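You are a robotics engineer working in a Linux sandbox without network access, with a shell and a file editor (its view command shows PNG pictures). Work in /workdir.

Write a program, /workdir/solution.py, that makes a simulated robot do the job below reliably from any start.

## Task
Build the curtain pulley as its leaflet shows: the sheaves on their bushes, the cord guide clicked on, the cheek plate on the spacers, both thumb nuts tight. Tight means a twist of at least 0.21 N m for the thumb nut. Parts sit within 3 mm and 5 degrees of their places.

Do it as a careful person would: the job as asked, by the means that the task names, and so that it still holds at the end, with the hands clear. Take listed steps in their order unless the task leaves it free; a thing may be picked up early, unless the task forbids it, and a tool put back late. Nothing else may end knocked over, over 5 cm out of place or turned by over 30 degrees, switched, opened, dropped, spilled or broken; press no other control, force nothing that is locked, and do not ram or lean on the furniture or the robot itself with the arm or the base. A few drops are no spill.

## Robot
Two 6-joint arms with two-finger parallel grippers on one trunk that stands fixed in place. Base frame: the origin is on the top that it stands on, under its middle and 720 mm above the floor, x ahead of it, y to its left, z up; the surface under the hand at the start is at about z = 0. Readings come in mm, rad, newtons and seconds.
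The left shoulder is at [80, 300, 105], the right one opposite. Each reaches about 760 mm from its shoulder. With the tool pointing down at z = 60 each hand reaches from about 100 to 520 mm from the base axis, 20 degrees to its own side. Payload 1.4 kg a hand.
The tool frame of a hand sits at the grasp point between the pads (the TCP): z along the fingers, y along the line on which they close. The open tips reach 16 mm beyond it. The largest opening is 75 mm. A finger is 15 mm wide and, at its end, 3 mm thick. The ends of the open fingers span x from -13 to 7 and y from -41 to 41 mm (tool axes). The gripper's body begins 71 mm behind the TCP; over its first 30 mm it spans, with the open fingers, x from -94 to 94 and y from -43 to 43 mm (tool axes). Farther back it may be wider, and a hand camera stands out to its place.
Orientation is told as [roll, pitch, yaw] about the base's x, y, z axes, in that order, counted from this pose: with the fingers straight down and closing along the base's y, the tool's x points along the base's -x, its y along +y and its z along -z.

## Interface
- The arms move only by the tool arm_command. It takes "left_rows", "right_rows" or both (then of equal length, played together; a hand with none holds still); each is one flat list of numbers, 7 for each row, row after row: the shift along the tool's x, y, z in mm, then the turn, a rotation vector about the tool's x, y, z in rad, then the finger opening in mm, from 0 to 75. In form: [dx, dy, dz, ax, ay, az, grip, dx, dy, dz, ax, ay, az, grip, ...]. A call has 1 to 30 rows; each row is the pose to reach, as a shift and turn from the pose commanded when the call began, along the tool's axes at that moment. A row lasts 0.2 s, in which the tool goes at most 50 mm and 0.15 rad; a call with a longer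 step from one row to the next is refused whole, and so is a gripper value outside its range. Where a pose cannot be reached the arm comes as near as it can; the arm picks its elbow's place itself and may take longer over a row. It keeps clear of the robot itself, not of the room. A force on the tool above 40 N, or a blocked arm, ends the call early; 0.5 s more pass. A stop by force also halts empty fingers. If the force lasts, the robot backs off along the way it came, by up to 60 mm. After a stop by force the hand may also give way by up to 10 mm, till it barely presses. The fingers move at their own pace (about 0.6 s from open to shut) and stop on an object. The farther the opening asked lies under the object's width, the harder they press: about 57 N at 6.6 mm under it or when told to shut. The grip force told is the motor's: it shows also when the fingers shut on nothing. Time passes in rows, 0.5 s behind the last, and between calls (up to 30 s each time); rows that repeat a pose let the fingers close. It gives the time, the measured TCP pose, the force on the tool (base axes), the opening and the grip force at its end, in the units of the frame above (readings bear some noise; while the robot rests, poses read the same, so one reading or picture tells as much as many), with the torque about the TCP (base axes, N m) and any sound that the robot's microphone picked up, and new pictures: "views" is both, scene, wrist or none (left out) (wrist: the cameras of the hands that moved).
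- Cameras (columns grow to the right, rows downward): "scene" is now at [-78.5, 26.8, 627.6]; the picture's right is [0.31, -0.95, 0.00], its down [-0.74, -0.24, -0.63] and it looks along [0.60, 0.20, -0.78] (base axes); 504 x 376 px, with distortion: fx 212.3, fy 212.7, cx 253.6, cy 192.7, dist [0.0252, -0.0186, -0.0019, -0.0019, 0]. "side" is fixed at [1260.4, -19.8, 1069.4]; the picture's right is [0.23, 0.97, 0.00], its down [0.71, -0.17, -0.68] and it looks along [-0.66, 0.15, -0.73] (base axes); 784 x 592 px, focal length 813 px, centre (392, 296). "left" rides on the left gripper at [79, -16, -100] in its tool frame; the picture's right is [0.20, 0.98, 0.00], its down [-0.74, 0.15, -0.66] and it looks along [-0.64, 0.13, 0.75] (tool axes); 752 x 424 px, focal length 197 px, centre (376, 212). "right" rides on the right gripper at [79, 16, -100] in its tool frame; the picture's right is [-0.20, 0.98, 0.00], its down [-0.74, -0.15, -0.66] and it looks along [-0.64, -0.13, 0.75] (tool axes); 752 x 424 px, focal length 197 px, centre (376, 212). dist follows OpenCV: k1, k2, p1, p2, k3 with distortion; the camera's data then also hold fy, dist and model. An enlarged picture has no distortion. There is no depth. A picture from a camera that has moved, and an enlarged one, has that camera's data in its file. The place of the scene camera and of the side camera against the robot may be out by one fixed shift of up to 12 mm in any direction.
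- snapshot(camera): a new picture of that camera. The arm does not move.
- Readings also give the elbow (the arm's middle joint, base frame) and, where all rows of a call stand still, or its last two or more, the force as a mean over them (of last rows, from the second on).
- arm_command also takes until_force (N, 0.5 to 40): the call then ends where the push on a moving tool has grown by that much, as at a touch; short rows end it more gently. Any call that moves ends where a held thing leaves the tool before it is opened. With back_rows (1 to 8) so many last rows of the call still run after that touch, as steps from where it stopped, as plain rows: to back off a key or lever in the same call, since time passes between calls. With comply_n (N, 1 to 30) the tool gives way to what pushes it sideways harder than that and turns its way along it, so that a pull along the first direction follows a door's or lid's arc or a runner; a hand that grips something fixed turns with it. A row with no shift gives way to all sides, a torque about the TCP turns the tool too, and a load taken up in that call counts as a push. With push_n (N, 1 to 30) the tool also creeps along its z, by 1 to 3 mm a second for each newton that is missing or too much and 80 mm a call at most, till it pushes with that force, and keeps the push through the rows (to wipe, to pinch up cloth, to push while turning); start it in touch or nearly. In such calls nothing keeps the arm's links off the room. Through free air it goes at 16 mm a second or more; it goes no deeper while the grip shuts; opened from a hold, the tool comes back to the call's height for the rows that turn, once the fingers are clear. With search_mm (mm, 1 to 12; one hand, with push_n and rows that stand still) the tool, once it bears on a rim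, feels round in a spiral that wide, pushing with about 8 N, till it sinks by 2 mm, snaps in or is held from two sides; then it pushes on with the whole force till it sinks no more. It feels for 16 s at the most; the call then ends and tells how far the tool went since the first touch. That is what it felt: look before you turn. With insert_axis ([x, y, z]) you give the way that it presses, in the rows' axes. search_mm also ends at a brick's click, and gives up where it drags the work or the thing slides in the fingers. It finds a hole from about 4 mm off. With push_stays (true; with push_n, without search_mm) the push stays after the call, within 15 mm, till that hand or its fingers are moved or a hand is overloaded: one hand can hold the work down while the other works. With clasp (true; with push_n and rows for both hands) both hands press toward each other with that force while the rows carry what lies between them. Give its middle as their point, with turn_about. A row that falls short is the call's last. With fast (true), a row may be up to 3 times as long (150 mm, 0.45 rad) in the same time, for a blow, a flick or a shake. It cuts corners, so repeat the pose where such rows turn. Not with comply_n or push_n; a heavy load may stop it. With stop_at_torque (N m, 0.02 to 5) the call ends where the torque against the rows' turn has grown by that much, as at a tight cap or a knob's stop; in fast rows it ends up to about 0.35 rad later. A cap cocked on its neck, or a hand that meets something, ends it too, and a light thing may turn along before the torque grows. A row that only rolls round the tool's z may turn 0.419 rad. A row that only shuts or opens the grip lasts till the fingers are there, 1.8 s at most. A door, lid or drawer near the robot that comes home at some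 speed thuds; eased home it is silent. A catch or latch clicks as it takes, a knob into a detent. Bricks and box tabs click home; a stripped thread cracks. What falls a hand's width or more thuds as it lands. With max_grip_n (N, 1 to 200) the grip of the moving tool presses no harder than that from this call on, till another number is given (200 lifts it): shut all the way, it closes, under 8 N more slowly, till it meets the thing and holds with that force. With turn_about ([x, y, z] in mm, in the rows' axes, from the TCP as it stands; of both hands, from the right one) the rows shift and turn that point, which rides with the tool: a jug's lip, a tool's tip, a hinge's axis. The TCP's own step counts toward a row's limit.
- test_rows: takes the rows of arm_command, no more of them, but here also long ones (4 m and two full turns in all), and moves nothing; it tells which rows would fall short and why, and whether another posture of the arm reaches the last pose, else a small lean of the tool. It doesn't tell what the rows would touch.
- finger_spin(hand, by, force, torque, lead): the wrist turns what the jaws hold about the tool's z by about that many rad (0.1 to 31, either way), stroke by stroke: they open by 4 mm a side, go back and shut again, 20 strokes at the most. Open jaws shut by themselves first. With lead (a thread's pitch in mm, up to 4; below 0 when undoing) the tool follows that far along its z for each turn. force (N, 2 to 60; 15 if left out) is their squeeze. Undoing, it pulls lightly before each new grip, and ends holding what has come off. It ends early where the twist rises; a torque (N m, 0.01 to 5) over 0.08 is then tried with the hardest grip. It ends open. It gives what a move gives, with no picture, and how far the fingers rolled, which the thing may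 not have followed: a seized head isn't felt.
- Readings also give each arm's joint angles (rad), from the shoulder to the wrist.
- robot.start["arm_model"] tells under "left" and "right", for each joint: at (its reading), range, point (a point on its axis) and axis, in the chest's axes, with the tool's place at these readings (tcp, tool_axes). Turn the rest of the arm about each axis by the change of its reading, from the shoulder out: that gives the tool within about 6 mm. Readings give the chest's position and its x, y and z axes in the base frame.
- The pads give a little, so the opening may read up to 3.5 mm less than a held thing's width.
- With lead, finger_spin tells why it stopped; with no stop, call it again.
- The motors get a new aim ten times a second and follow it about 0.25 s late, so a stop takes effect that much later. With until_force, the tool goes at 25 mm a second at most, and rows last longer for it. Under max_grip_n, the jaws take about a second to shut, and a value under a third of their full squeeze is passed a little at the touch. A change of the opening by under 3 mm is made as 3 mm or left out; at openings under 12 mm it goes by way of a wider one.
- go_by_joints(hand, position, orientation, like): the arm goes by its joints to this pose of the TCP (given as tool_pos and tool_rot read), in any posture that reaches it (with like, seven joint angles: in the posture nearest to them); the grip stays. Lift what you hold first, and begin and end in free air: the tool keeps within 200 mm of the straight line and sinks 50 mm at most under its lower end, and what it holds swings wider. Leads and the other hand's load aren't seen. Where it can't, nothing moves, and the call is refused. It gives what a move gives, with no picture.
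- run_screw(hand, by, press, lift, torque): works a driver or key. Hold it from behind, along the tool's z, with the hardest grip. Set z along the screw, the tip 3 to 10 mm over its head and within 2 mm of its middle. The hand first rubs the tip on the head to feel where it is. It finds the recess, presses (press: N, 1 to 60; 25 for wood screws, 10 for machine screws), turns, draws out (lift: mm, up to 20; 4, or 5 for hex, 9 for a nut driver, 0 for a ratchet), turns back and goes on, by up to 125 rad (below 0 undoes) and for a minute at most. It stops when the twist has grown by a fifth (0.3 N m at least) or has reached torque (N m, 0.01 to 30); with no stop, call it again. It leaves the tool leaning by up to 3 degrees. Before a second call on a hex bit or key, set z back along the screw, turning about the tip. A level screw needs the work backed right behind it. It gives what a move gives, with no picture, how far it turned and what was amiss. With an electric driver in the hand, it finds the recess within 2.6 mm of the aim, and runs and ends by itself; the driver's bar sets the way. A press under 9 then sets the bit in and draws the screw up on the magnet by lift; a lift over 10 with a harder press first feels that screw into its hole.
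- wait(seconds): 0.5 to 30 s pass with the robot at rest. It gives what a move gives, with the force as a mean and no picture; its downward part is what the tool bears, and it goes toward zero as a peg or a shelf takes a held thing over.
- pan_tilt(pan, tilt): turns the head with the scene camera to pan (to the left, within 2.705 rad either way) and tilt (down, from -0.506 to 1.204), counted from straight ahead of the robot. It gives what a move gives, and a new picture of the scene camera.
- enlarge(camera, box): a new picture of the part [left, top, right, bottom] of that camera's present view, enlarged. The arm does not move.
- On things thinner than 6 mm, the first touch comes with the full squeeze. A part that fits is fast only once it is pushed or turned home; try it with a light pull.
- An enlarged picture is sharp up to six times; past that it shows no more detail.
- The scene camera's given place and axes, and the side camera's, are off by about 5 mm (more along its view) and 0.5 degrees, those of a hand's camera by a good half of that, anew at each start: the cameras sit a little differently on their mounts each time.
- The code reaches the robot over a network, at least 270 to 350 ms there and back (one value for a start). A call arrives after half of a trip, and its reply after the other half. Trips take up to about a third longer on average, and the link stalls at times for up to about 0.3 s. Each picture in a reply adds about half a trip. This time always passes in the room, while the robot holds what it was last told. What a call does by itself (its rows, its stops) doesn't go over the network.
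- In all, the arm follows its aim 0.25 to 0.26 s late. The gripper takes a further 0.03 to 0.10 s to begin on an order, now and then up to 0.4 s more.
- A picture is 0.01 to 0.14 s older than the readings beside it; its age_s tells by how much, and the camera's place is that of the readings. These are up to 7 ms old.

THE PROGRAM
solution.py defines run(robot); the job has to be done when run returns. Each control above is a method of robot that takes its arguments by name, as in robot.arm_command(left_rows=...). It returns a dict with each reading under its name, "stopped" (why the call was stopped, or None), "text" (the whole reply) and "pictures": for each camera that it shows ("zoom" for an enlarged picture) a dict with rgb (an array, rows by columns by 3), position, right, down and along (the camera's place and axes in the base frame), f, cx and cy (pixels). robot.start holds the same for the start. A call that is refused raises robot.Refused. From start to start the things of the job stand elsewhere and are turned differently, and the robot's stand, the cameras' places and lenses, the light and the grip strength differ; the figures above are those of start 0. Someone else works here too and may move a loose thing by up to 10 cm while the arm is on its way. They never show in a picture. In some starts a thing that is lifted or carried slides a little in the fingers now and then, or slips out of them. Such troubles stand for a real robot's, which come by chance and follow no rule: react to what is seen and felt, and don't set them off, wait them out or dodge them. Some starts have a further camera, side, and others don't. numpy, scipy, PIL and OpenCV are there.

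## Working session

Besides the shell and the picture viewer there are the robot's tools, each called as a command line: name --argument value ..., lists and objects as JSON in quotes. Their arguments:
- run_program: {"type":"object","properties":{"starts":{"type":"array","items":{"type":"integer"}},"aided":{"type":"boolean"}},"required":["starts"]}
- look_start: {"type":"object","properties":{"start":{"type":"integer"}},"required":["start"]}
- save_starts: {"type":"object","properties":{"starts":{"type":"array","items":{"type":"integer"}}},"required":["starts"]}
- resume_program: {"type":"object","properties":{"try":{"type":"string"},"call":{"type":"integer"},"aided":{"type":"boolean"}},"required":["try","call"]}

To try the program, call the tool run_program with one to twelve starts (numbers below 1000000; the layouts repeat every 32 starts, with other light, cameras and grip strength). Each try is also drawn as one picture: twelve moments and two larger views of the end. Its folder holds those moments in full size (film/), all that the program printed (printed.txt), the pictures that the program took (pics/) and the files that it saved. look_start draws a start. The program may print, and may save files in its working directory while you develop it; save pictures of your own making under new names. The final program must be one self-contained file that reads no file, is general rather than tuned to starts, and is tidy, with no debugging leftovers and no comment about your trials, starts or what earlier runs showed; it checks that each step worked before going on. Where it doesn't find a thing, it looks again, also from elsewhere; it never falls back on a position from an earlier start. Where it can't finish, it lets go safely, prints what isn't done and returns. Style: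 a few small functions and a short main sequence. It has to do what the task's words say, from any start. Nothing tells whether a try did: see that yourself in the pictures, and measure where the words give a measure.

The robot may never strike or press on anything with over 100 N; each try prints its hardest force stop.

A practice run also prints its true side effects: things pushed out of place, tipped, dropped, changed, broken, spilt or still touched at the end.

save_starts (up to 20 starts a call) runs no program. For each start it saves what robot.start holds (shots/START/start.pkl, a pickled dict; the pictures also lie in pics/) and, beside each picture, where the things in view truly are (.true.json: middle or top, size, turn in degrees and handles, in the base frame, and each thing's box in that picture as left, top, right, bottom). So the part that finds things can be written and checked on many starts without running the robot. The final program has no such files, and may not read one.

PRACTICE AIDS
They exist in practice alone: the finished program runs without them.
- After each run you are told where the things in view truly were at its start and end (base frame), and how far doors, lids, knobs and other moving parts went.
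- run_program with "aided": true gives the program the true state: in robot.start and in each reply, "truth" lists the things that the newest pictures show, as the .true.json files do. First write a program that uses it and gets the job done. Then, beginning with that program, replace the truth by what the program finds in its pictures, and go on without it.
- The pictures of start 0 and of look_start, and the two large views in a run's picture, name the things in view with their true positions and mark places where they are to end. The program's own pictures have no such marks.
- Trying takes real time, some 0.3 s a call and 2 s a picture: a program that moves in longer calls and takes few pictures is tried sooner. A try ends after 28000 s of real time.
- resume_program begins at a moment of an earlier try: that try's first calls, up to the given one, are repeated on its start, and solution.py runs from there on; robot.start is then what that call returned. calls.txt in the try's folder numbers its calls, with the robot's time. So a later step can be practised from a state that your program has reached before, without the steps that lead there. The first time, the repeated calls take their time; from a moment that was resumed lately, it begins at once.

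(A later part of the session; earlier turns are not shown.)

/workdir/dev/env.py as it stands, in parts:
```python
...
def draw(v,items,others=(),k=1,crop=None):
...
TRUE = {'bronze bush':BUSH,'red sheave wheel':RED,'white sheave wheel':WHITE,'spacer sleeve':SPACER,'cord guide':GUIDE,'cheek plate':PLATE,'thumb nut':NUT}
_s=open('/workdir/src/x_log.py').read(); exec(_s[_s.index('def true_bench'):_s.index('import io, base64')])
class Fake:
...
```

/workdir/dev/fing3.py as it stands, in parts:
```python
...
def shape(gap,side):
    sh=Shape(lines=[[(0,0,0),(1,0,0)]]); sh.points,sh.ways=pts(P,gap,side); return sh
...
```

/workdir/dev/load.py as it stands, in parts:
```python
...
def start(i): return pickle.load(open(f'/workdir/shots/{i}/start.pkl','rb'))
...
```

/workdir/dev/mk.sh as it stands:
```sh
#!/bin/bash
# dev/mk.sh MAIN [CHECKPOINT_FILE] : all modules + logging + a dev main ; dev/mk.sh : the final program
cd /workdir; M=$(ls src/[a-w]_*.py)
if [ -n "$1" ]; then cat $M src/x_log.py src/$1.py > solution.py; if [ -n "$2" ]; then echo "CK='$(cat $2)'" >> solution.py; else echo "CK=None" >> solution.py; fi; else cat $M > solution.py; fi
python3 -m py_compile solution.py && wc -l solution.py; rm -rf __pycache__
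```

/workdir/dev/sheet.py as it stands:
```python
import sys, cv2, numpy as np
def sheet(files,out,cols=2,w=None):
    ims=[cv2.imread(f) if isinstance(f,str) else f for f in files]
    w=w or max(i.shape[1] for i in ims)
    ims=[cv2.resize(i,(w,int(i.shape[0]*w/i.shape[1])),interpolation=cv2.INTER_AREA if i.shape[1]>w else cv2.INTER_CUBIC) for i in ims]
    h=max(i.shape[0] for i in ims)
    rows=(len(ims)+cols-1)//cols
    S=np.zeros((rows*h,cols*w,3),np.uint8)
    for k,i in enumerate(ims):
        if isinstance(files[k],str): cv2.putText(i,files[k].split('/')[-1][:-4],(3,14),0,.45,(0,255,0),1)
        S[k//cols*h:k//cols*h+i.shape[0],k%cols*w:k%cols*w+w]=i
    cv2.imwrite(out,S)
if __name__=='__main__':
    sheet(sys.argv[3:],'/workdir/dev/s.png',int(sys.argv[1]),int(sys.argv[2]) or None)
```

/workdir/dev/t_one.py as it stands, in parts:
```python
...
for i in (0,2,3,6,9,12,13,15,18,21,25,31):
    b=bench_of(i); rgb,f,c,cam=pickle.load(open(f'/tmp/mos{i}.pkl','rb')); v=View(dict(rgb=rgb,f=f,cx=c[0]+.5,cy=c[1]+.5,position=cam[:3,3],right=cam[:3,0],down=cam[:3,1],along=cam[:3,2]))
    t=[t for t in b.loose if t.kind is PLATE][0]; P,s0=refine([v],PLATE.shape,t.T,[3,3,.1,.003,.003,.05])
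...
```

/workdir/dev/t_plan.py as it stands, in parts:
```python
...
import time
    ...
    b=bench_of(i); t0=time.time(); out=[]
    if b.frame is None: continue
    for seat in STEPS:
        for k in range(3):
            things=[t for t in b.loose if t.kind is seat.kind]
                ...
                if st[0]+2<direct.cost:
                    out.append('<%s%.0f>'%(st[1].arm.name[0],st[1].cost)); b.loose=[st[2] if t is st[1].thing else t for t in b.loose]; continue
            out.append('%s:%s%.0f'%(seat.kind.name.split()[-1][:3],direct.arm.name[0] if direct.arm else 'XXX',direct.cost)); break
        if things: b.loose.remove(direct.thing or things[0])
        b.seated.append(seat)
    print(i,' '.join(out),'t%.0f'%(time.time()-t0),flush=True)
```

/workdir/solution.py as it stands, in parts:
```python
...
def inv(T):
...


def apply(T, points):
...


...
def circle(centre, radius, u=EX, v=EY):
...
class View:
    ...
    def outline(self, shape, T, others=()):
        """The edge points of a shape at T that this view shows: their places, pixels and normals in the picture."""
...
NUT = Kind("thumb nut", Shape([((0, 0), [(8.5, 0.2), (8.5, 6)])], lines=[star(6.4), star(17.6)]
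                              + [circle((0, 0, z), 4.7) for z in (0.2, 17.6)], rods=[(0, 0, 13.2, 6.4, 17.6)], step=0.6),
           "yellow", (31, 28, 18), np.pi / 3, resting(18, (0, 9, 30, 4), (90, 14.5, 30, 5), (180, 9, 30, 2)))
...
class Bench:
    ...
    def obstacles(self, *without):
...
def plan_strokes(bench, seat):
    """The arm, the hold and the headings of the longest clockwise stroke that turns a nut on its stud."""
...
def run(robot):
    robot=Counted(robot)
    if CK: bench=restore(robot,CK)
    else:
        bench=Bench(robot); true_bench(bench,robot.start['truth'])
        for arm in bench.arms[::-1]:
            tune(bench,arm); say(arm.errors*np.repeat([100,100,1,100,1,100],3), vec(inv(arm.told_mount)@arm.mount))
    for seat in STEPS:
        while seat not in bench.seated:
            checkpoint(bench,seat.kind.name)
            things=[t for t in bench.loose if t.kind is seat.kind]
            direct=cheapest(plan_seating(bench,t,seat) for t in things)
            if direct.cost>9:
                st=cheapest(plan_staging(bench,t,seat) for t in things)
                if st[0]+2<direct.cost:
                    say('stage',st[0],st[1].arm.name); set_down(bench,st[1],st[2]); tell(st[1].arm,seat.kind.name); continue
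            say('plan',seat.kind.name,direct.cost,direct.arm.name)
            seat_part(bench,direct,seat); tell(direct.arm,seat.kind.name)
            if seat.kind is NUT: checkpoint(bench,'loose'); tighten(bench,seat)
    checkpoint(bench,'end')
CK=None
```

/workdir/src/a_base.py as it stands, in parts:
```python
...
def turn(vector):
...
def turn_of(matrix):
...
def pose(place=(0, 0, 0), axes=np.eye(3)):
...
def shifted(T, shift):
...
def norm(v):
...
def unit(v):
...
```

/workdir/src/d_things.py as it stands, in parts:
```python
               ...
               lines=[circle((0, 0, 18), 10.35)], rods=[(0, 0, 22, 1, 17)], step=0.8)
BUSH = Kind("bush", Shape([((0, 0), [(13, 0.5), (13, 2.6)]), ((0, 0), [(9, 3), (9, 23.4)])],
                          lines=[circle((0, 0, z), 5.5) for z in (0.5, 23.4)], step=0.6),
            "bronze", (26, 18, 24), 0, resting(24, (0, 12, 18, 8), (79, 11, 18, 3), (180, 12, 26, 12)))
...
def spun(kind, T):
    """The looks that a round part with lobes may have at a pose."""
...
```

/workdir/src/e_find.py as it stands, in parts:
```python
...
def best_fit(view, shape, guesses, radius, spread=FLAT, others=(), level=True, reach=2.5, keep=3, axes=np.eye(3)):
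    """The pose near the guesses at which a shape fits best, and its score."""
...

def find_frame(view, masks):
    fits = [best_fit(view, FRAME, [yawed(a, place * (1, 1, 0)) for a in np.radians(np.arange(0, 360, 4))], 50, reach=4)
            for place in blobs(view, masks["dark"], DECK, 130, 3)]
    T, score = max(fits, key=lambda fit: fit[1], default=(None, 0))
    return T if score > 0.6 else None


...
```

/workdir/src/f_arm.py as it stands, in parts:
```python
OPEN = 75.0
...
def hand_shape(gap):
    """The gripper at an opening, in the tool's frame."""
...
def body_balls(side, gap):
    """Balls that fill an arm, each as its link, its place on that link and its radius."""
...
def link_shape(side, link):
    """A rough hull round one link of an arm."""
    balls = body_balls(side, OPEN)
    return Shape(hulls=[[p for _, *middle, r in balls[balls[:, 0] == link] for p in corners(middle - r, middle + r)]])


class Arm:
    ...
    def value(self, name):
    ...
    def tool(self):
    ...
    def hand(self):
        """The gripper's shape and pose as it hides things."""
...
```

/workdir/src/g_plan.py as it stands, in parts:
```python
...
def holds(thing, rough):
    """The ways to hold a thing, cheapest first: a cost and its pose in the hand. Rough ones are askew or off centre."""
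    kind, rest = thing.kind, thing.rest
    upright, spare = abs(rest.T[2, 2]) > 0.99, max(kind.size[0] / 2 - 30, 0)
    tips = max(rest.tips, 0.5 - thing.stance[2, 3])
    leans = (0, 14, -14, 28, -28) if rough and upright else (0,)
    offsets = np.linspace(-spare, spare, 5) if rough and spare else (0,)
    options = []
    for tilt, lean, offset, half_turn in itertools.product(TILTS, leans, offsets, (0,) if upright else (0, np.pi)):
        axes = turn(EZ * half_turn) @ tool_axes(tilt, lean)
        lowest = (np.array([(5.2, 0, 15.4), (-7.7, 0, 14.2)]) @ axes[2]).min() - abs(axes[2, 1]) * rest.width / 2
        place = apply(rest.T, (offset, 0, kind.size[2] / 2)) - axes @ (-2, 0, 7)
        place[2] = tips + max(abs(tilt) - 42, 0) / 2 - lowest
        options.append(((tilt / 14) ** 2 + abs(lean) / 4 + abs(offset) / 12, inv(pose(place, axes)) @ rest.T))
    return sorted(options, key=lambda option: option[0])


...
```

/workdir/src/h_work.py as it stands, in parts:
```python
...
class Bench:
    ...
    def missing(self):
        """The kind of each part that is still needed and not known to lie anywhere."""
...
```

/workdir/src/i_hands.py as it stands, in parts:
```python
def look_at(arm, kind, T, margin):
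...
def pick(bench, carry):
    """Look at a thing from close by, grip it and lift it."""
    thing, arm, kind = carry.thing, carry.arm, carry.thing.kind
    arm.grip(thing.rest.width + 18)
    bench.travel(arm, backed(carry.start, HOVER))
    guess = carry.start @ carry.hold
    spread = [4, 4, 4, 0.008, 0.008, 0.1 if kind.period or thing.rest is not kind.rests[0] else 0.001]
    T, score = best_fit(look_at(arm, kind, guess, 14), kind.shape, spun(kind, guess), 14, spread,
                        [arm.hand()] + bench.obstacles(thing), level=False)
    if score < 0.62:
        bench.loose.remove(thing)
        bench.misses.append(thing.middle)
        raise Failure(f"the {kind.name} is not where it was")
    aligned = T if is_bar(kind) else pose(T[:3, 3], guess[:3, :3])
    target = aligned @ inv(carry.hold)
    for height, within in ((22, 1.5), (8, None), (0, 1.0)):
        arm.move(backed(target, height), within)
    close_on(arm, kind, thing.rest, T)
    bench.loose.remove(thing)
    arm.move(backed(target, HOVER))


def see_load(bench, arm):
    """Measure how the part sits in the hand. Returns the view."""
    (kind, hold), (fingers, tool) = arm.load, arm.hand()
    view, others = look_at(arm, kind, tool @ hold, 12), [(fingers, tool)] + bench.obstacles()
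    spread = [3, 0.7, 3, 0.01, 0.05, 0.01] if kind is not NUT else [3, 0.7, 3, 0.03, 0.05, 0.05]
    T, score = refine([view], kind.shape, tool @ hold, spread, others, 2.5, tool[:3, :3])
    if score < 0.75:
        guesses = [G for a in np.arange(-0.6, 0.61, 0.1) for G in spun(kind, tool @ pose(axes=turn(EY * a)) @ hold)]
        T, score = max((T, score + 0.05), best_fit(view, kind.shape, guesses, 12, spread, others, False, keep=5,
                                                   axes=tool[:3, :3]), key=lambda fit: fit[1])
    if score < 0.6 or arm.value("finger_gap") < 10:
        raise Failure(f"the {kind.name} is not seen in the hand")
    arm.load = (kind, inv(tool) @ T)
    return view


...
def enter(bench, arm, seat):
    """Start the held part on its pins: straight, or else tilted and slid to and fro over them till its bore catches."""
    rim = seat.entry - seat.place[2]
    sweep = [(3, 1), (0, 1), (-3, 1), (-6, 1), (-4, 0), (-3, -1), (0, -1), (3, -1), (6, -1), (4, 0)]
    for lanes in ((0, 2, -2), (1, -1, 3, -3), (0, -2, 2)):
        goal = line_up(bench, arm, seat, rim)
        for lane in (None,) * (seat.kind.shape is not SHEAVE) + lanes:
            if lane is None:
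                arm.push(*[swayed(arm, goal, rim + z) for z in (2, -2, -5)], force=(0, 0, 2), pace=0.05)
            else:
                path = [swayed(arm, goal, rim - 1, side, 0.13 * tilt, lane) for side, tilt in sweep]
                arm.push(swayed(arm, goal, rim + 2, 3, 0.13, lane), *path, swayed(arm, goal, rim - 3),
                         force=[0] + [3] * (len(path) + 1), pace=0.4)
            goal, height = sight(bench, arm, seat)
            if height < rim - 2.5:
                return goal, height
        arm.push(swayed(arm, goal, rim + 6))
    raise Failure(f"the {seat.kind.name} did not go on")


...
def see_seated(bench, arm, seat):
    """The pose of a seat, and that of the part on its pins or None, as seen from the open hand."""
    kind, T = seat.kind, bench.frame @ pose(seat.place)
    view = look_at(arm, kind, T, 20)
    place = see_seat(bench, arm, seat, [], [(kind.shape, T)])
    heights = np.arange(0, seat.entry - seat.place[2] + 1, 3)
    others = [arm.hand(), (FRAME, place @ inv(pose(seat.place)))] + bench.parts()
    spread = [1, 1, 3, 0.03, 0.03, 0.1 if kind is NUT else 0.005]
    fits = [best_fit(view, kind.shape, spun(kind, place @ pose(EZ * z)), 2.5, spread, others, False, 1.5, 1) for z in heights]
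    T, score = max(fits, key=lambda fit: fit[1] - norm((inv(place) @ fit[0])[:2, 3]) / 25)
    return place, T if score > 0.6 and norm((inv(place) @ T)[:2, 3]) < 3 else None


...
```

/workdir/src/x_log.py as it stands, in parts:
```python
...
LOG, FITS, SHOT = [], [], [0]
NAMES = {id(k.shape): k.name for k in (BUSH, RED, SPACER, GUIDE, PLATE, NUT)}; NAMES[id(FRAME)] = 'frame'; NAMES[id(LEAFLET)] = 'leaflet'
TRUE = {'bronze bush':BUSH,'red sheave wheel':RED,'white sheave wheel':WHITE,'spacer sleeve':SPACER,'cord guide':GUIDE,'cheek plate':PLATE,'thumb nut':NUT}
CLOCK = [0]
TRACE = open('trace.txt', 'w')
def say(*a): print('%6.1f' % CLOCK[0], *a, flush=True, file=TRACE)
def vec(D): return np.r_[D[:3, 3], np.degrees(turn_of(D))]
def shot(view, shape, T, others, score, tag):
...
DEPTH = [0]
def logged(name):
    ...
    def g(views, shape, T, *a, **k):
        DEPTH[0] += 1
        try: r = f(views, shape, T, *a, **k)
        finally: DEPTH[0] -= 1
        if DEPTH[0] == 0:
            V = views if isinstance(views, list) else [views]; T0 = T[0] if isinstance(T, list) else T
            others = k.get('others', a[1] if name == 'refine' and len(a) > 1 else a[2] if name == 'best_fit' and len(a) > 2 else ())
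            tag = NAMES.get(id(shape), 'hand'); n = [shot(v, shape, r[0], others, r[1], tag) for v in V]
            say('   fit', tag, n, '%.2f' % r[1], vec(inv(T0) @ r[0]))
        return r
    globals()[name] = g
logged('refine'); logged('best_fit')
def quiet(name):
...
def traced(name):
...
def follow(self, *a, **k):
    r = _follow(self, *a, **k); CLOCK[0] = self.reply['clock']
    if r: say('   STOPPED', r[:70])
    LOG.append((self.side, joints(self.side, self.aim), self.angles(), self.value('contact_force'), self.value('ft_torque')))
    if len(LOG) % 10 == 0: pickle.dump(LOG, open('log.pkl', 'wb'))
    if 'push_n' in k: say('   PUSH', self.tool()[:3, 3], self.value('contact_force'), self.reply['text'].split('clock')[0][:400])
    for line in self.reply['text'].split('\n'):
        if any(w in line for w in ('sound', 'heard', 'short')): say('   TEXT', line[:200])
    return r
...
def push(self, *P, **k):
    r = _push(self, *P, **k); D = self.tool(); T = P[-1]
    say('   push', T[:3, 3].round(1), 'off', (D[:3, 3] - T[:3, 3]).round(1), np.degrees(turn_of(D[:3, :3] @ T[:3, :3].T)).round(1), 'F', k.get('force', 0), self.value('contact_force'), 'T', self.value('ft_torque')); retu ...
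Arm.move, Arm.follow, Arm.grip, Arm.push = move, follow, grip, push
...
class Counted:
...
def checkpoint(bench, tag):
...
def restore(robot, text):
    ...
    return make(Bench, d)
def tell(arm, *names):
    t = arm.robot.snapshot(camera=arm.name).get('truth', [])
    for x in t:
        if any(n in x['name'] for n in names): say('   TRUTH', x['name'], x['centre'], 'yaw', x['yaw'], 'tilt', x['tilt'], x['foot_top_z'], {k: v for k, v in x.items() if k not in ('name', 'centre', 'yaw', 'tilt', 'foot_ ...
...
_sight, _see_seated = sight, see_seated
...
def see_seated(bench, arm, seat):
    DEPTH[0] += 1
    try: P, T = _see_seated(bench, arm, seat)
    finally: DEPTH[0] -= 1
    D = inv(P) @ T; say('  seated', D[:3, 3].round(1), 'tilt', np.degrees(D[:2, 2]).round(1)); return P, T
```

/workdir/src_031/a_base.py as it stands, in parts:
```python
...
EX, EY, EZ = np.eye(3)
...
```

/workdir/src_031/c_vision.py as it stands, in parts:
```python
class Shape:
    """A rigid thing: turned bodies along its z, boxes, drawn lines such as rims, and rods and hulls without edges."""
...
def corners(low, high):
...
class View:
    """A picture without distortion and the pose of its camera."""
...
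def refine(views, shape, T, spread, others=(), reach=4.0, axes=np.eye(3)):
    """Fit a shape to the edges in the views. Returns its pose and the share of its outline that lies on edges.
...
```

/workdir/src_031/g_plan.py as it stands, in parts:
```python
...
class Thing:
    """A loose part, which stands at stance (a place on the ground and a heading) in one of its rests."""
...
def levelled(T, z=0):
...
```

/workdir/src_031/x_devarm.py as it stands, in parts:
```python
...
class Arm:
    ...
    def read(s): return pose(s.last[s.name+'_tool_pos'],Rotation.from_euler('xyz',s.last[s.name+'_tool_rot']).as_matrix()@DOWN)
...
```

```bash
cd /workdir && python3 - <<'E'
p='src/g_plan.py'; s=open(p).read()
s=s.replace('leans = (0, 14, -14, 28, -28) if','leans = (0, 14, -14, 26, -26, 35, -35) if')
s=s.replace('''        place = apply(rest.T, (offset, 0, kind.size[2] / 2)) - axes @ (-2, 0, 7)
        place[2] = tips + max(abs(tilt) - 42, 0) / 2 - lowest''','''        stretch = max(abs(tilt) - 42, 0) * 0.4
        place = apply(rest.T, (offset, 0, kind.size[2] / 2)) - axes @ (-2, 0, 7 + stretch)
        place[2] = tips + stretch - lowest''')
open(p,'w').write(s)
p='dev/t_plan.py'; s=open(p).read()
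s=s.replace("    if b.frame is None: continue\n","    if b.frame is None: continue\n    for a in b.arms: a.doubt=0\n")
s=s.replace("b.loose=[st[2] if t is st[1].thing else t for t in b.loose]","b.loose=[Thing(t.kind,st[2],levelled(st[1].end@st[1].hold@inv(st[2].T))) if t is st[1].thing else t for t in b.loose]")
s=s.replace("        b.seated.append(seat)\n","        if seat.kind is NUT:\n            a,h,an=plan_strokes(b,seat); out.append('[%s%d/%.0f]'%(a.name[0],len(an),np.degrees(np.arccos(-h[2,2]))))\n        b.seated.append(seat)\n")
open(p,'w').write(s)

p='src/x_log.py'; s=open(p).read()
s=s.replace("def say(*a): print(","def say(*a): _print(").replace("CLOCK = [0]\n","CLOCK = [0]\n_print = print\ndef print(*a): _print(*a, flush=True); say('!!', *a)\n")
s=s.replace("    D = inv(P) @ T; say('  seated'","    if T is None: say('  seated NONE'); return P, T\n    D = inv(P) @ T; say('  seated'")
s=s.replace("""    DEPTH[0] += 1
    try: P, T = _see_seated(bench, arm, seat)
    finally: DEPTH[0] -= 1
""","""    DEPTH[0] += 1
    try: P, T = _see_seated(bench, arm, seat)
    finally: DEPTH[0] -= 1
""")
s=s.replace("'F', k.get('force', 0),","'F', np.max(k.get('force', 0)),")
s=s.replace("""    if len(LOG) % 10 == 0: pickle.dump(LOG, open('log.pkl', 'wb'))
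""","")
open(p,'w').write(s)
E
cat > src/x_main2.py <<'E'
for n in ('find_frame','find_leaflet','find_parts'): quiet(n)
for n in ('tune','pick','enter','work_down','tighten','set_down','explore','survey','put_aside','come_over'): traced(n)
_take_in,_do_step,_run,_tune,_twist,_pick=take_in,do_step,run,tune,twist,pick
def take_in(bench,view,others):
    _take_in(bench,view,others); SHOT[0]+=1; im=view.rgb[:,:,::-1].copy()
    pickle.dump((cv2.imencode('.png',view.rgb)[1],view.f,view.centre,view.camera),open('view%03d.pkl'%SHOT[0],'wb'))
    for sh,T in bench.obstacles():
        for u in view.outline(sh,T)[1]: cv2.circle(im,(int(u[0]),int(u[1])),1,(0,255,0),-1)
    cv2.imwrite('f%03d_survey.jpg'%SHOT[0],im)
    say('found',[(t.kind.name.split()[-1][:3],t.kind.rests.index(t.rest) if t.rest is t.kind.rests[0] else 'R',*map(int,t.middle)) for t in bench.loose],'frame',bench.frame[:2,3],'MISSING',[k.name for k in bench.missing()])
def tune(bench,arm): _tune(bench,arm); say('errors',arm.errors*np.repeat([100,100,1,100,1,100],3), vec(inv(arm.told_mount)@arm.mount))
def twist(*a):
    r=_twist(*a); say('  twisted',r[0],'%.2f'%r[1]); return r
def pick(bench,c): say('plan %s %.0f t%.0f'%(c.arm.name[0],c.cost,np.degrees(np.arccos(-c.start[2,2])))); _pick(bench,c)
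def do_step(bench,seat):
    if seat in bench.seated: return
    if bench.frame is not None: checkpoint(bench,seat.kind.name)
    _do_step(bench,seat)
def run(robot):
    global Bench
    robot=Counted(robot)
    if CK: b=restore(robot,CK); Bench=lambda r:b
    try: _run(robot)
    except Exception: print(traceback.format_exc()[-1500:])
    say('END',robot.n)
E
sed -i 's/t.kind.rests.index(t.rest) if t.rest is t.kind.rests\[0\] else .R./[r is t.rest for r in t.kind.rests].index(True)/' src/x_main2.py
cd dev; (python3 t_plan.py 3 0 2 13 > /tmp/a.txt & python3 t_plan.py 9 15 16 29 > /tmp/b.txt; wait); cat /tmp/a.txt /tmp/b.txt; cd ..; dev/mk.sh x_main2; python3 -m pyflakes solution.py 2>&1 | head
```

```text
3 bus:r3 bus:l7 she:r5 she:l5 spa:r5 <r31> spa:r2 <r1> gui:r4 <r19> pla:r2 nut:r7 [r13/35] nut:r4 [r25/0] t8
0 bus:l1 bus:l2 she:l8 she:l5 spa:l2 spa:l3 <r1> gui:l3 pla:l13 nut:l4 [l25/0] nut:l3 [l25/0] t5
2 bus:l1 bus:l1 she:l4 she:l4 spa:l1 spa:l2 <l3> gui:l2 pla:l5 nut:l4 [l25/0] nut:l4 [r25/0] t4
13 bus:l1 bus:l1 she:l4 she:l4 spa:l1 spa:l1 <r3> gui:l2 pla:l2 nut:l3 [l25/0] nut:l3 [l25/0] t5
9 bus:l1 bus:l1 she:l4 she:l4 spa:l2 spa:XXXinf <l1> gui:l2 <l7> pla:l1 nut:l4 [l25/0] nut:l4 [l25/0] t8
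15 bus:l1 bus:l1 <r2> she:l4 she:l4 spa:l1 spa:l1 <l2> gui:l2 pla:l1 nut:l3 [l25/0] nut:l4 [l25/0] t5
16 bus:l1 bus:r1 she:l4 she:l4 spa:l1 spa:l2 <r4> gui:l2 pla:l4 nut:l4 [l25/0] nut:r4 [r25/0] t4
29 bus:l1 bus:r3 she:l4 she:l4 spa:l2 spa:l2 <l1> gui:l3 pla:l3 nut:l3 [l25/0] nut:l3 [r25/0] t5
1579 solution.py
python3.13: No module named pyflakes
```

```bash
cd /workdir
sed -i 's/^    if seat in bench.seated: return$/    if seat in bench.seated: return\n    if len(bench.seated)>=LIMIT: raise Failure("limit")/' src/x_main2.py && sed -i '1i LIMIT=99' src/x_main2.py && dev/mk.sh x_main2 && echo "LIMIT=3" >> solution.py
```

```text
1581 solution.py
```

run_program --starts '[47]'

```text
start 47: the program ran to its end; ended at 460 s after 250 calls; force stops 0; side effects: none; picture: runs/032_start47/film.png
truly, at the start (base frame, mm): bronze bush middle [250.0, -131.0, 12.0], turned 80.0 degrees; red sheave wheel middle [546.0, -69.0, 9.0], turned 38.0 degrees; spacer sleeve middle [379.0, 506.0, 12.0], turned 6.0 degrees; bronze bush middle [276.0, -3.0, 12.0], turned -84.0 degrees; white sheave wheel middle [249.0, 403.0, 9.0], turned 141.0 degrees; spacer sleeve middle [199.0, 502.0, 12.0], turned 119.0 degrees; cheek plate middle [456.0, 416.0, 19.0], turned -107.0 degrees; thumb nut middle [471.0, 179.0, 9.0], turned 161.0 degrees; thumb nut middle [196.0, -8.0, 9.0], turned 96.0 degrees; cord guide middle [188.0, 230.0, 9.0], turned -31.0 degrees; pulley frame middle [359.0, 170.0, 29.0], turned -90.0 degrees; batten rest middle [456.0, 416.0, 8.0], turned -107.0 degrees; curtain pulley leaflet middle [632.0, 225.0, 133.0], turned -93.0 degrees
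truly, at the end (base frame, mm): bronze bush middle [360.0, 129.0, 20.0], turned 128.0 degrees; red sheave wheel middle [359.0, 212.0, 20.0], turned 128.0 degrees; spacer sleeve middle [379.0, 506.0, 12.0], turned 6.0 degrees; bronze bush middle [360.0, 211.0, 20.0], turned -40.0 degrees; white sheave wheel middle [249.0, 403.0, 9.0], turned 141.0 degrees; spacer sleeve middle [199.0, 502.0, 12.0], turned 119.0 degrees; cheek plate middle [456.0, 416.0, 19.0], turned -107.0 degrees; thumb nut middle [471.0, 179.0, 9.0], turned 161.0 degrees; thumb nut middle [196.0, -8.0, 9.0], turned 96.0 degrees; cord guide middle [188.0, 230.0, 9.0], turned -31.0 degrees
Stopped: limit. Not done: white sheave, spacer, spacer, cord guide, cheek plate, thumb nut, thumb nut.
```

```bash
cd /workdir; cat > dev/ts.sh <<'E'
#!/usr/bin/env python3
# very compact trace: dev/ts.sh RUNDIR...   (one line per step)
import sys,re,glob
def nums(l): return [float(x) for x in re.findall(r'-?\d+\.?\d*',l)]
for d in sys.argv[1:] or [sorted(glob.glob('/workdir/runs/*/'))[-1]]:
    out=d.rstrip('/').split('/')[-1]+':'; low=[]
    for l in open(d+'/trace.txt'):
        w=l.split(); 
        if len(w)<2: continue
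        k=w[1]; r=l.split(None,2)[2].strip() if len(w)>2 else ''
        if k=='CHECKPOINT': out+=' |%s%s'%(w[2],w[3][:3] if w[3] not in('cord','cheek','thumb') else w[4][:3])
        elif k=='plan': out+=' %s%s%s'%(w[2],w[3],w[4] if w[4]!='t0' else '')
        elif k=='sight': out+=' %.0f'%nums(r)[2]
        elif k=='seated': out+=' S%s'%('NONE' if 'NONE' in r else '%.1f'%nums(r)[2])
        elif k=='twisted': out+='' if float(w[3])<.16 else '(T%s)'%w[3]
        elif k=='work_down': out+=' W' if '->' not in l else ''
        elif k in('set_down','put_aside','come_over','survey') and '->' not in l: out+=' <%s>'%k
        elif k=='found': out+=' MISS'+l.split('MISSING')[1].strip() if '[]' not in l else ''
        elif k=='!!': out+=' !!'+r[:110]
        elif k=='STOPPED' and 'changed by as' not in l: out+=' STOP('+r[-45:]+')'
        elif k=='TEXT': out+=' {'+r[:30]+'}'
        elif k=='END': out+=' END'+r
        elif k=='fit' and nums(r.split(']')[1])[0]<.72: out+=' ?%s%s:%.2f'%(w[2][:3],re.findall(r'\d+',r)[0],nums(r.split(']')[1])[0])
    print(out)
E
chmod +x dev/ts.sh; dev/ts.sh runs/032_start47; grep 'errors\|cpu' runs/032_start47/trace.txt | sed 's/  */ /g'; ls runs/032_start47/*survey*; awk '/enter.*red/,0' runs/032_start47/trace.txt | grep 'sight\|push' | sed 's/  */ /g; s/ T \[.*//' | head -14
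```

```text
032_start47: <survey> MISS['spacer'] ?fra3:0.32 ?fra27:0.43 ?fra31:0.45 l1 ?bus57:0.64 61 42 35 25 W -0 S-1.8 |103bus l1t10 ?bus74:0.70 ?bus75:0.70 62 41 35 ?bus86:0.71 ?bus87:0.71 30 ?bus90:0.69 ?bus91:0.69 30 ?bus94:0.70 ?bus95:0.71 30 ?bus98:0.71 ?bus99:0.71 30 ?bus102:0.71 34 34 ?bus110:0.70 ?bus111:0.71 30 ?bus114:0.70 30 30 30 23 W -1 S-1.3 |166red r2t20 <set_down> l4 57 31 25 17 W 17 17 17 17 17 17 8 1 0 S0.3 !!Stopped: limit. Not done: white sheave, spacer, spacer, cord guide, cheek plate, thumb nut, thumb nut. END250
 24.0 survey -> cpu 20
 96.8 errors [ 0.45 0.02 0.71 1.45 1.43 3.41 -2.29 -11.73 -0.46 -0.35 0.01 0.06 0.45 0.05 -0.17 -0.04 0.49 0.02] [ 0.73 -0.12 -3.25 -0.11 -0.17 -0.23]
 144.9 tune -> cpu 10
 144.9 errors [ -0.48 1.62 -1.13 2.63 -2.96 6.31 -1.31 -14.2 -3.33 0.15 -1.07 -0.07 0.07 -0.07 -0.23 0.2 0.09 0.06] [ 1.11 1.72 6.45 -0.13 0.03 -0.03]
 160.8 explore -> cpu 9
runs/032_start47/f001_survey.jpg
runs/032_start47/f055_survey.jpg
 377.8 sight [ 0.8 0.2 57.3] tilt [-0.9 -0.6 -0. ]
 382.1 sight [ 1.2 0.7 30.9] tilt [-0. -0.2 -0. ]
 385.5 sight [ 0.2 0.2 24.8] tilt [ 0.2 -0. 0. ]
 391.7 push [352. 201.7 43.5] off [-0.3 0.4 -1.8] [ 0.1 -0.2 -0.1] F 3 [ 0.5 -0.3 1.6]
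 391.7 sight [-0.4 -0. 16.7] tilt [ 0.4 -0.4 0. ]
 394.5 push [352.3 201.9 22. ] off [-0.8 0.5 20.2] [ 0.2 -0.5 0.1] F 0 [ 1.7 -0.5 -0.4]
 394.5 sight [-0.9 -0.3 17.1] tilt [ 0.4 -0.4 0. ]
 400.9 push [352.5 202.3 39.2] off [-0.5 -0.6 2.5] [ 0. 0.1 -0.2] F 2 [-0.8 0. 3.5]
 400.9 sight [-0.4 -0. 16.8] tilt [ 0.1 0. -0. ]
 407.4 push [352.3 201.5 38.7] off [-0. 0.2 2.8] [ 0.2 0.1 -0.3] F 5 [ 0.6 -0.3 5.5]
 407.4 sight [-0.2 0. 16.8] tilt [ 0.1 0.1 -0. ]
 413.9 push [352.4 201.6 38.5] off [-0.4 0.4 2.4] [ 0.4 0.2 -0.2] F 8 [-0.3 -0.7 9.8]
 413.9 sight [-0.5 0. 16.7] tilt [ 0.4 0.2 -0. ]
 420.3 push [352.3 201.9 37.9] off [-0.3 -0.2 2.6] [ 0.3 0. -0.5] F 11 [-0.4 0.3 11.8]
```

```bash
cd /workdir/runs/032_start47 && awk '/CHECKPOINT 103/,/CHECKPOINT 166/' trace.txt | grep 'sight\|fit bush\|grip' | sed 's/  */ /g; s/^ *[0-9.]* //' | head -24 | tr '\n' ';'; python3 ../../dev/sheet.py 3 420 f057* f074* f086* f088* f002* f026*; python3 - <<'E'
import cv2
a=cv2.imread('f001_survey.jpg'); cv2.imwrite('/workdir/dev/s2.png',cv2.resize(a,None,fx=.45,fy=.45,interpolation=cv2.INTER_AREA))
E
```

```text
fit bush [73] 0.89 [ 2.12 -0.15 -0.37 -0.15 -0.51 -0. ];grip 16.6 58.5;fit bush [74] 0.70 [ 2.74 0.7 -1.07 0.38 -2.02 -0.01];fit bush [75] 0.70 [-12.33 0.72 0.04 0.44 32.31 -0.03];sight [ 3.9 1.4 62.5] tilt [-0.1 -3.5 -0. ];fit bush [78] 0.73 [-0.28 -0.02 0.5 0.2 -0.36 0. ];fit bush [79] 0.73 [-14.98 0.01 2.19 0.24 34.02 -0.21];sight [-0.3 -0. 41.1] tilt [ 0.2 -0.3 0. ];fit bush [82] 0.73 [ 0.02 -0.01 0.01 0.03 -0.03 -0. ];fit bush [83] 0.72 [-14.67 0.02 1.77 0.08 34.34 -0.28];sight [ 0.2 -0.5 35.3] tilt [ 0.1 -0.1 0. ];fit bush [86] 0.71 [ 0.01 0. 0.03 -0. -0.09 -0. ];fit bush [87] 0.71 [-14.64 0.03 1.79 0.04 34.25 -0.29];sight [ 0.2 0. 29.6] tilt [-0.4 -0.2 -0. ];fit bush [90] 0.69 [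 0.03 0. -0.01 0. -0.05 0. ];fit bush [91] 0.69 [-14.64 0.05 1.75 0.07 34.33 -0.29];sight [-1.1 1.8 29.7] tilt [-0.2 0.3 0. ];fit bush [94] 0.70 [ 0.04 0. 0.01 -0. -0.13 0. ];fit bush [95] 0.71 [-14.63 0.03 1.78 0.04 34.21 -0.28];sight [-2.4 0.5 29.7] tilt [ 0.3 0.2 -0. ];fit bush [98] 0.71 [ 0.01 0.01 0.09 0.04 -0.18 -0. ];fit bush [99] 0.71 [-14.6 0.03 1.86 0.08 34.16 -0.29];sight [ 0.5 -0.7 29.6] tilt [-0.4 0. 0. ];fit bush [102] 0.71 [ 0.03 0. -0.07 -0.04 0.04 0. ];
```

View /workdir/dev/s.png

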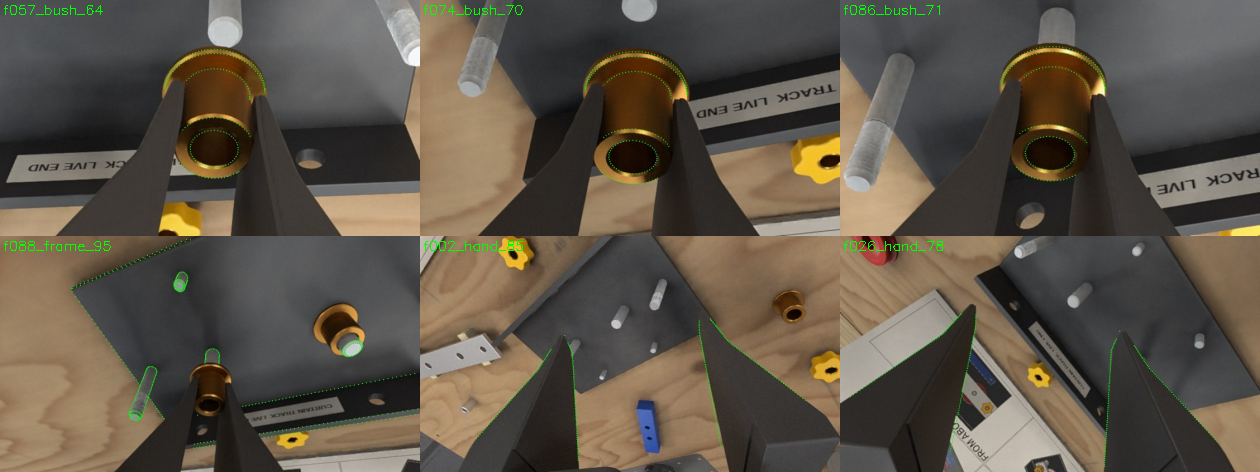

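View /workdir/dev/s2.png

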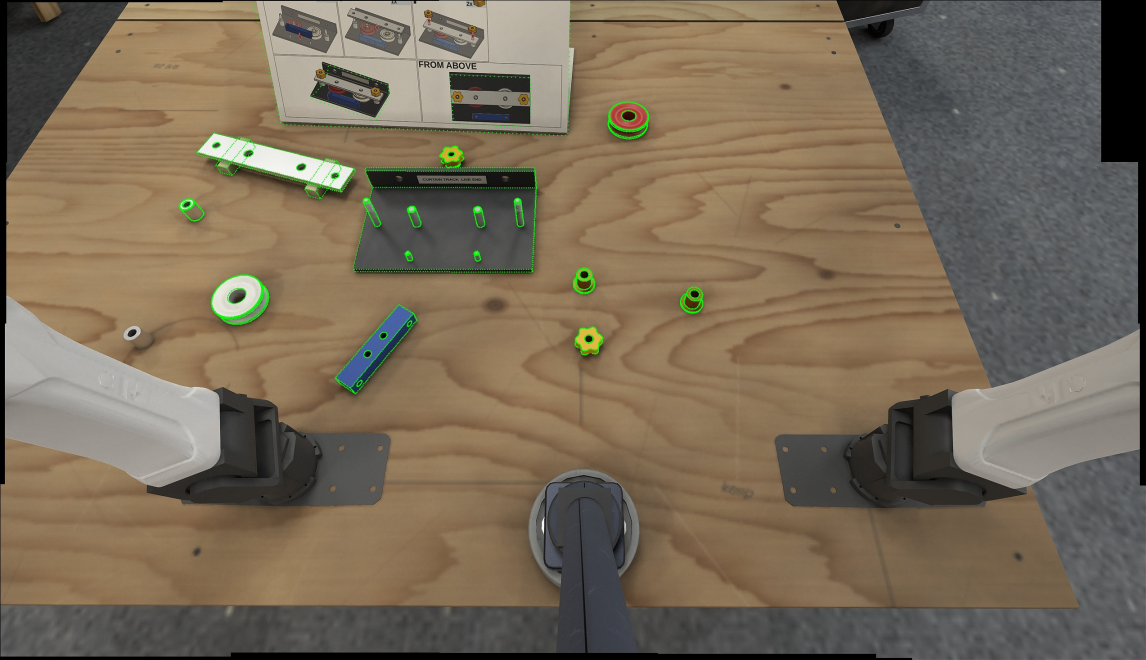

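```bash
cd /workdir/runs/032_start47 && python3 - <<'E'
import cv2,glob,numpy as np
L=[cv2.imread(glob.glob(p)[0]) for p in ('f086*','f073*','../031_start1/f0[3-6]*bush*')]
o=[]
for im in L:
    g=(im[...,1]>200)&(im[...,0]<110)&(im[...,2]<110); g[:30]=0; y,x=np.nonzero(g); c=(int((x.min()+x.max())/2),int((y.min()+y.max())/2)); h=int((y.max()-y.min())*.58)
    o.append(cv2.resize(cv2.getRectSubPix(im,(int(h*1.6),2*h),c),(440,550),interpolation=cv2.INTER_CUBIC))
cv2.imwrite('/workdir/dev/s.png',np.hstack(o))
E
```

```text
(no output)
```

View /workdir/dev/s.png

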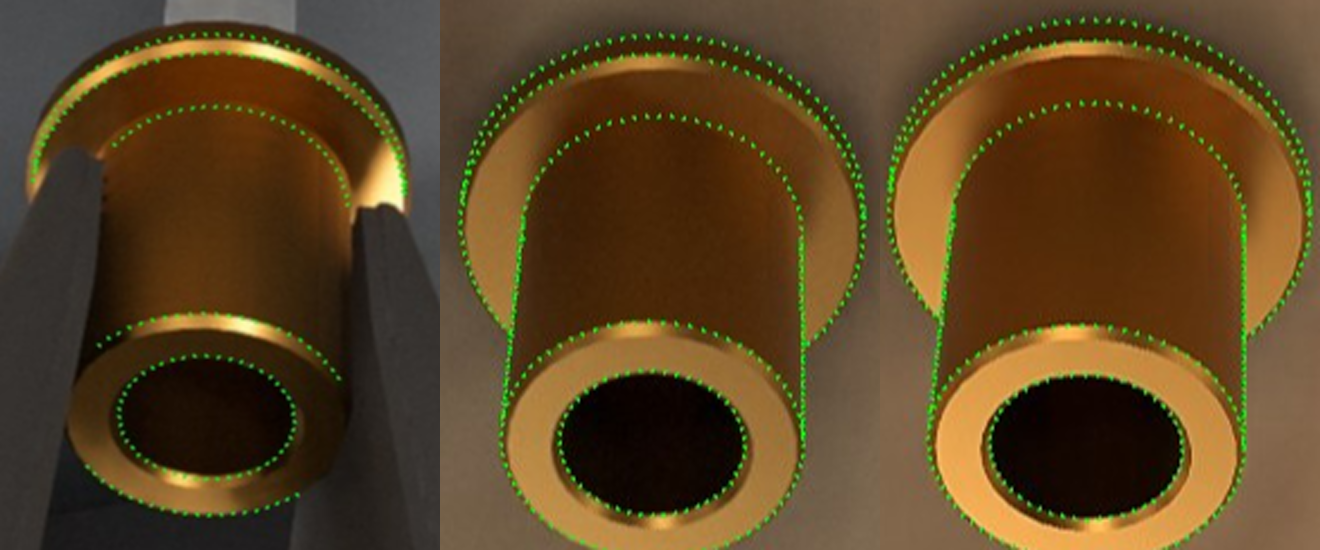

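```bash
cd /workdir/dev && cat >> env.py <<'E'
def load_ck(f):
    g=globals(); cwd=os.getcwd(); g['CLOCK']=[0]
    if 'restore' not in g: exec(_s[_s.index('import io, base64'):_s.index('def tell')],g)
    class R: pass
    return restore(R(),open(f).read())
def pic(f):
    j=json.load(open(f.replace('.png','.json'))); j={k:np.array(v) if isinstance(v,list) else v for k,v in j.items()}
    return dict(j,rgb=cv2.imread(f)[:,:,::-1].copy())
E
cat > t_bush.py <<'E'
from env import *
d='/workdir/runs/032_start47/'; b=load_ck(glob.glob(d+'ck_103*')[0]); a=b.arms[1]
fs=sorted(glob.glob(d+'pics/*zoom.png'),key=lambda f:int(os.path.basename(f).split('_')[0])); print(json.load(open(fs[70].replace('.png','.json'))).keys())
B2=Shape([((0, 0), [(13, 0.5), (13, 2.5), (12.5,3)]), ((0, 0), [(9, 3), (9, 23.4),(8.4,24)])],lines=[circle((0, 0, z), r) for r,z in ((5.5,0.6), (5.5,23.4),(6.1,24))], step=0.6)
H=holds(Thing(BUSH,BUSH.rests[0],np.eye(4)),False); ims=[]
for f in fs:
    p=pic(f); n=int(os.path.basename(f).split('_')[0])
    if p['f']<900 or p['f']>1400 or abs(p['position'][2]-190)>40 or p['rgb'].shape[1]!=752: continue
    v=View(p,a.mount); oth=[(hand_shape(16.6),np.eye(4))]; sp=[3,.7,3,.01,.05,.01]
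    T0,s0=best_fit(v,BUSH.shape,[H[k][1] for k in (0,1,2)],6,sp,oth,False)
    if s0<.6: continue
    out='%d old %.2f %s'%(n,s0,T0[:3,3].round(1)); ray=unit(apply(T0,(0,0,12))-a.mount[:3,3]); base=min((H[k][1] for k in (0,1,2)),key=lambda h:norm(turn_of(inv(h)@T0)))
    T1=pose(apply(T0,(0,0,12)),base[:3,:3])@pose((0,0,-12))
    for sh in (BUSH.shape,B2):
        R=[refine([v],sh,shifted(T1,ray*s),sp,oth,.7) for s in (-4,-2,0,2,4)]; T,s=max(R,key=lambda r:r[1])
        out+=' | '+' '.join('%02.0f'%(100*r[1]) for r in R)+' %s %.1f'%(T[:3,3].round(1),np.degrees(turn_of(inv(base)@T)[1]))
    print(out); ims.append(cv2.resize(draw(v,[(B2,T)],oth,2,1.1),(400,400)))
cv2.imwrite('s.png',np.hstack([ims[0],ims[len(ims)//2],ims[-1]]))
E
python3 t_bush.py | sed 's/  */ /g' | awk 'NR<8 || NR%3==0'
```

```text
dict_keys(['position', 'right', 'down', 'along', 'f', 'cx', 'cy', 'age_s'])
106 old 0.76 [-1. 0.1 23.4] | 54 77 77 78 71 [-1. 0.1 23.4] -0.8 | 55 80 79 80 79 [-1.1 0.2 23.4] -1.0
110 old 0.81 [-0.9 0.1 23.3] | 57 81 81 82 69 [-0.9 0.1 23.3] -0.8 | 59 83 83 83 83 [-1.1 0.2 23.4] -1.0
113 old 0.79 [-0.9 0.1 23.4] | 60 79 79 79 75 [-1. 0.1 23.4] -0.8 | 60 86 86 86 86 [-1.2 0.2 23.5] -1.0
116 old 0.80 [-1. 0.1 23.4] | 60 79 81 81 79 [-1. 0.1 23.4] -0.8 | 61 85 85 85 86 [-1.2 0.2 23.5] -1.0
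137 old 0.71 [-1.7 0.7 25.5] | 62 59 59 53 53 [ 1.9 0. 21.1] 0.4 | 69 69 55 55 55 [ 1. 0.3 23.5] 2.1
144 old 0.82 [ 1.1 0.1 22.4] | 81 82 82 82 73 [ 1.1 0.1 22.4] -1.5 | 52 80 80 80 80 [ 0.9 0.2 22.7] -1.7
151 old 0.77 [ 1.2 0.1 22.3] | 77 78 78 79 79 [ 1.2 0.1 22.3] -1.6 | 52 82 82 82 83 [ 0.9 0.2 22.5] -1.8
161 old 0.79 [ 1.1 0.1 22.2] | 62 78 79 78 78 [ 1.1 0.1 22.2] -2.0 | 51 80 81 81 81 [ 0.8 0.2 22.5] -2.1
172 old 0.76 [ 1.1 0.1 22.2] | 61 61 77 76 80 [ 0.7 0.1 22.8] -2.0 | 51 81 81 82 82 [ 0.8 0.2 22.5] -2.2
182 old 0.73 [-1.8 0.7 24.8] | 61 61 63 63 58 [-1.5 0.7 25.3] -0.6 | 71 70 58 57 58 [ 0.7 0.2 23.1] 0.8
```

View /workdir/dev/s.png

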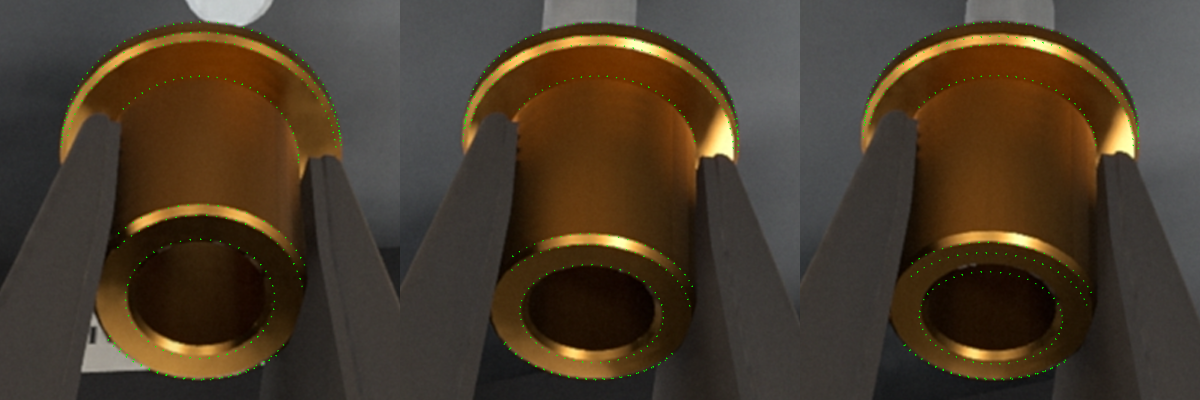

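```bash
cd /workdir && python3 - <<'E'
p='src/d_things.py'; s=open(p).read()
s=s.replace('''Shape([((0, 0), [(13, 0.5), (13, 2.6)]), ((0, 0), [(9, 3), (9, 23.4)])],
                          lines=[circle((0, 0, z), 5.5) for z in (0.5, 23.4)], step=0.6),''','''Shape([((0, 0), [(13, 0.5), (13, 2.5), (12.5, 3)]), ((0, 0), [(9, 3), (9, 23.4), (8.4, 24)])],
                          lines=[circle((0, 0, z), r) for r, z in ((5.5, 0.5), (5.5, 23.4), (6.1, 24))], step=0.6),''')
open(p,'w').write(s)
p='src/e_find.py'; s=open(p).read()
s=s.replace('''def find_frame(''','''def polish(view, shape, poses, spread, others, axes=np.eye(3)):
    """The best of close fits from nearer and farther than some poses, as edges side by side may pass for one another."""
    rays = [(T, unit(apply(T, shape.points.mean(0)) - view.camera[:3, 3])) for T in poses]
    fits = [refine([view], shape, shifted(T, ray * s), spread, others, 1, axes) for T, ray in rays for s in (0, -2, 2, -4, 4)]
    return max(fits, key=lambda fit: fit[1])


def find_frame(''')
open(p,'w').write(s)
p='src/f_arm.py'; s=open(p).read()
s=s.replace('''    balls = body_balls(side, OPEN)
    return Shape(hulls=[[p for _, *middle, r in balls[balls[:, 0] == link] for p in corners(middle - r, middle + r)]])''','''    balls = body_balls(side, OPEN) * (1, 1, 1, 1, 0.7)
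    return Shape(hulls=[[p for _, *middle, r in balls[balls[:, 0] == link] for p in corners(middle - r, middle + r)]])''')
open(p,'w').write(s)
p='src/i_hands.py'; s=open(p).read()
s=s.replace('''    T, score = best_fit(look_at(arm, kind, guess, 14), kind.shape, spun(kind, guess), 14, spread,
                        [arm.hand()] + bench.obstacles(thing), level=False)
''','''    view, others = look_at(arm, kind, guess, 14), [arm.hand()] + bench.obstacles(thing)
    T, _ = best_fit(view, kind.shape, spun(kind, guess), 14, spread, others, level=False)
    T, score = polish(view, kind.shape, [T], spread, others)
''')
a=s.index('    T, score = refine([view], kind.shape, tool @ hold'); b=s.index('    if score < 0.6 or arm.value')
s=s[:a]+'''    T, _ = refine([view], kind.shape, tool @ hold, spread, others, 2.5, tool[:3, :3])
    T, score = polish(view, kind.shape, [tool @ hold, T], spread, others, tool[:3, :3])
    if score < 0.72:
        guesses = [G for a in np.arange(-0.6, 0.61, 0.1) for G in spun(kind, tool @ pose(axes=turn(EY * a)) @ hold)]
        slid, _ = best_fit(view, kind.shape, guesses, 12, spread, others, False, keep=5, axes=tool[:3, :3])
        slid, other = polish(view, kind.shape, [slid], spread, others, tool[:3, :3])
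        T, score = (slid, other) if other > score + 0.05 else (T, score)
'''+s[b:]
s=s.replace('if score < 0.6 or arm.value("finger_gap") < 10','if score < 0.55 or arm.value("finger_gap") < 10')
s=s.replace('''    T, score = max(fits, key=lambda fit: fit[1] - norm((inv(place) @ fit[0])[:2, 3]) / 25)
''','''    T, _ = max(fits, key=lambda fit: fit[1] - norm((inv(place) @ fit[0])[:2, 3]) / 25)
    T, score = polish(view, kind.shape, [T], spread, others)
''')
s=s.replace('if height < rim - 2.5:','if height < rim - 3:')
open(p,'w').write(s)
p='src/x_log.py'; s=open(p).read()
s=s.replace("""            tag = NAMES.get(id(shape), 'hand'); n = [shot(v, shape, r[0], others, r[1], tag) for v in V]
""","""            if name == 'polish': others = a[1]
            tag = NAMES.get(id(shape), 'hand')
            if name != 'polish' and tag not in ('hand', 'frame'): return r
            n = [shot(v, shape, r[0], others, r[1], tag) for v in V[:1]]
""").replace("logged('refine'); logged('best_fit')","logged('refine'); logged('best_fit'); logged('polish')")
s=s.replace("""    DEPTH[0] += 1
    try: P, T = _see_seated(bench, arm, seat)
    finally: DEPTH[0] -= 1
""","""    P, T = _see_seated(bench, arm, seat)
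""")
open(p,'w').write(s)
E
sed -i "s/elif k=='fit' and nums(r.split('\]')\[1\])\[0\]<.72/elif k=='fit' and nums(r.split(']')[1])[0]<.68 and '|' in out/" dev/ts.sh; dev/mk.sh x_main2
```

```text
1593 solution.py
```

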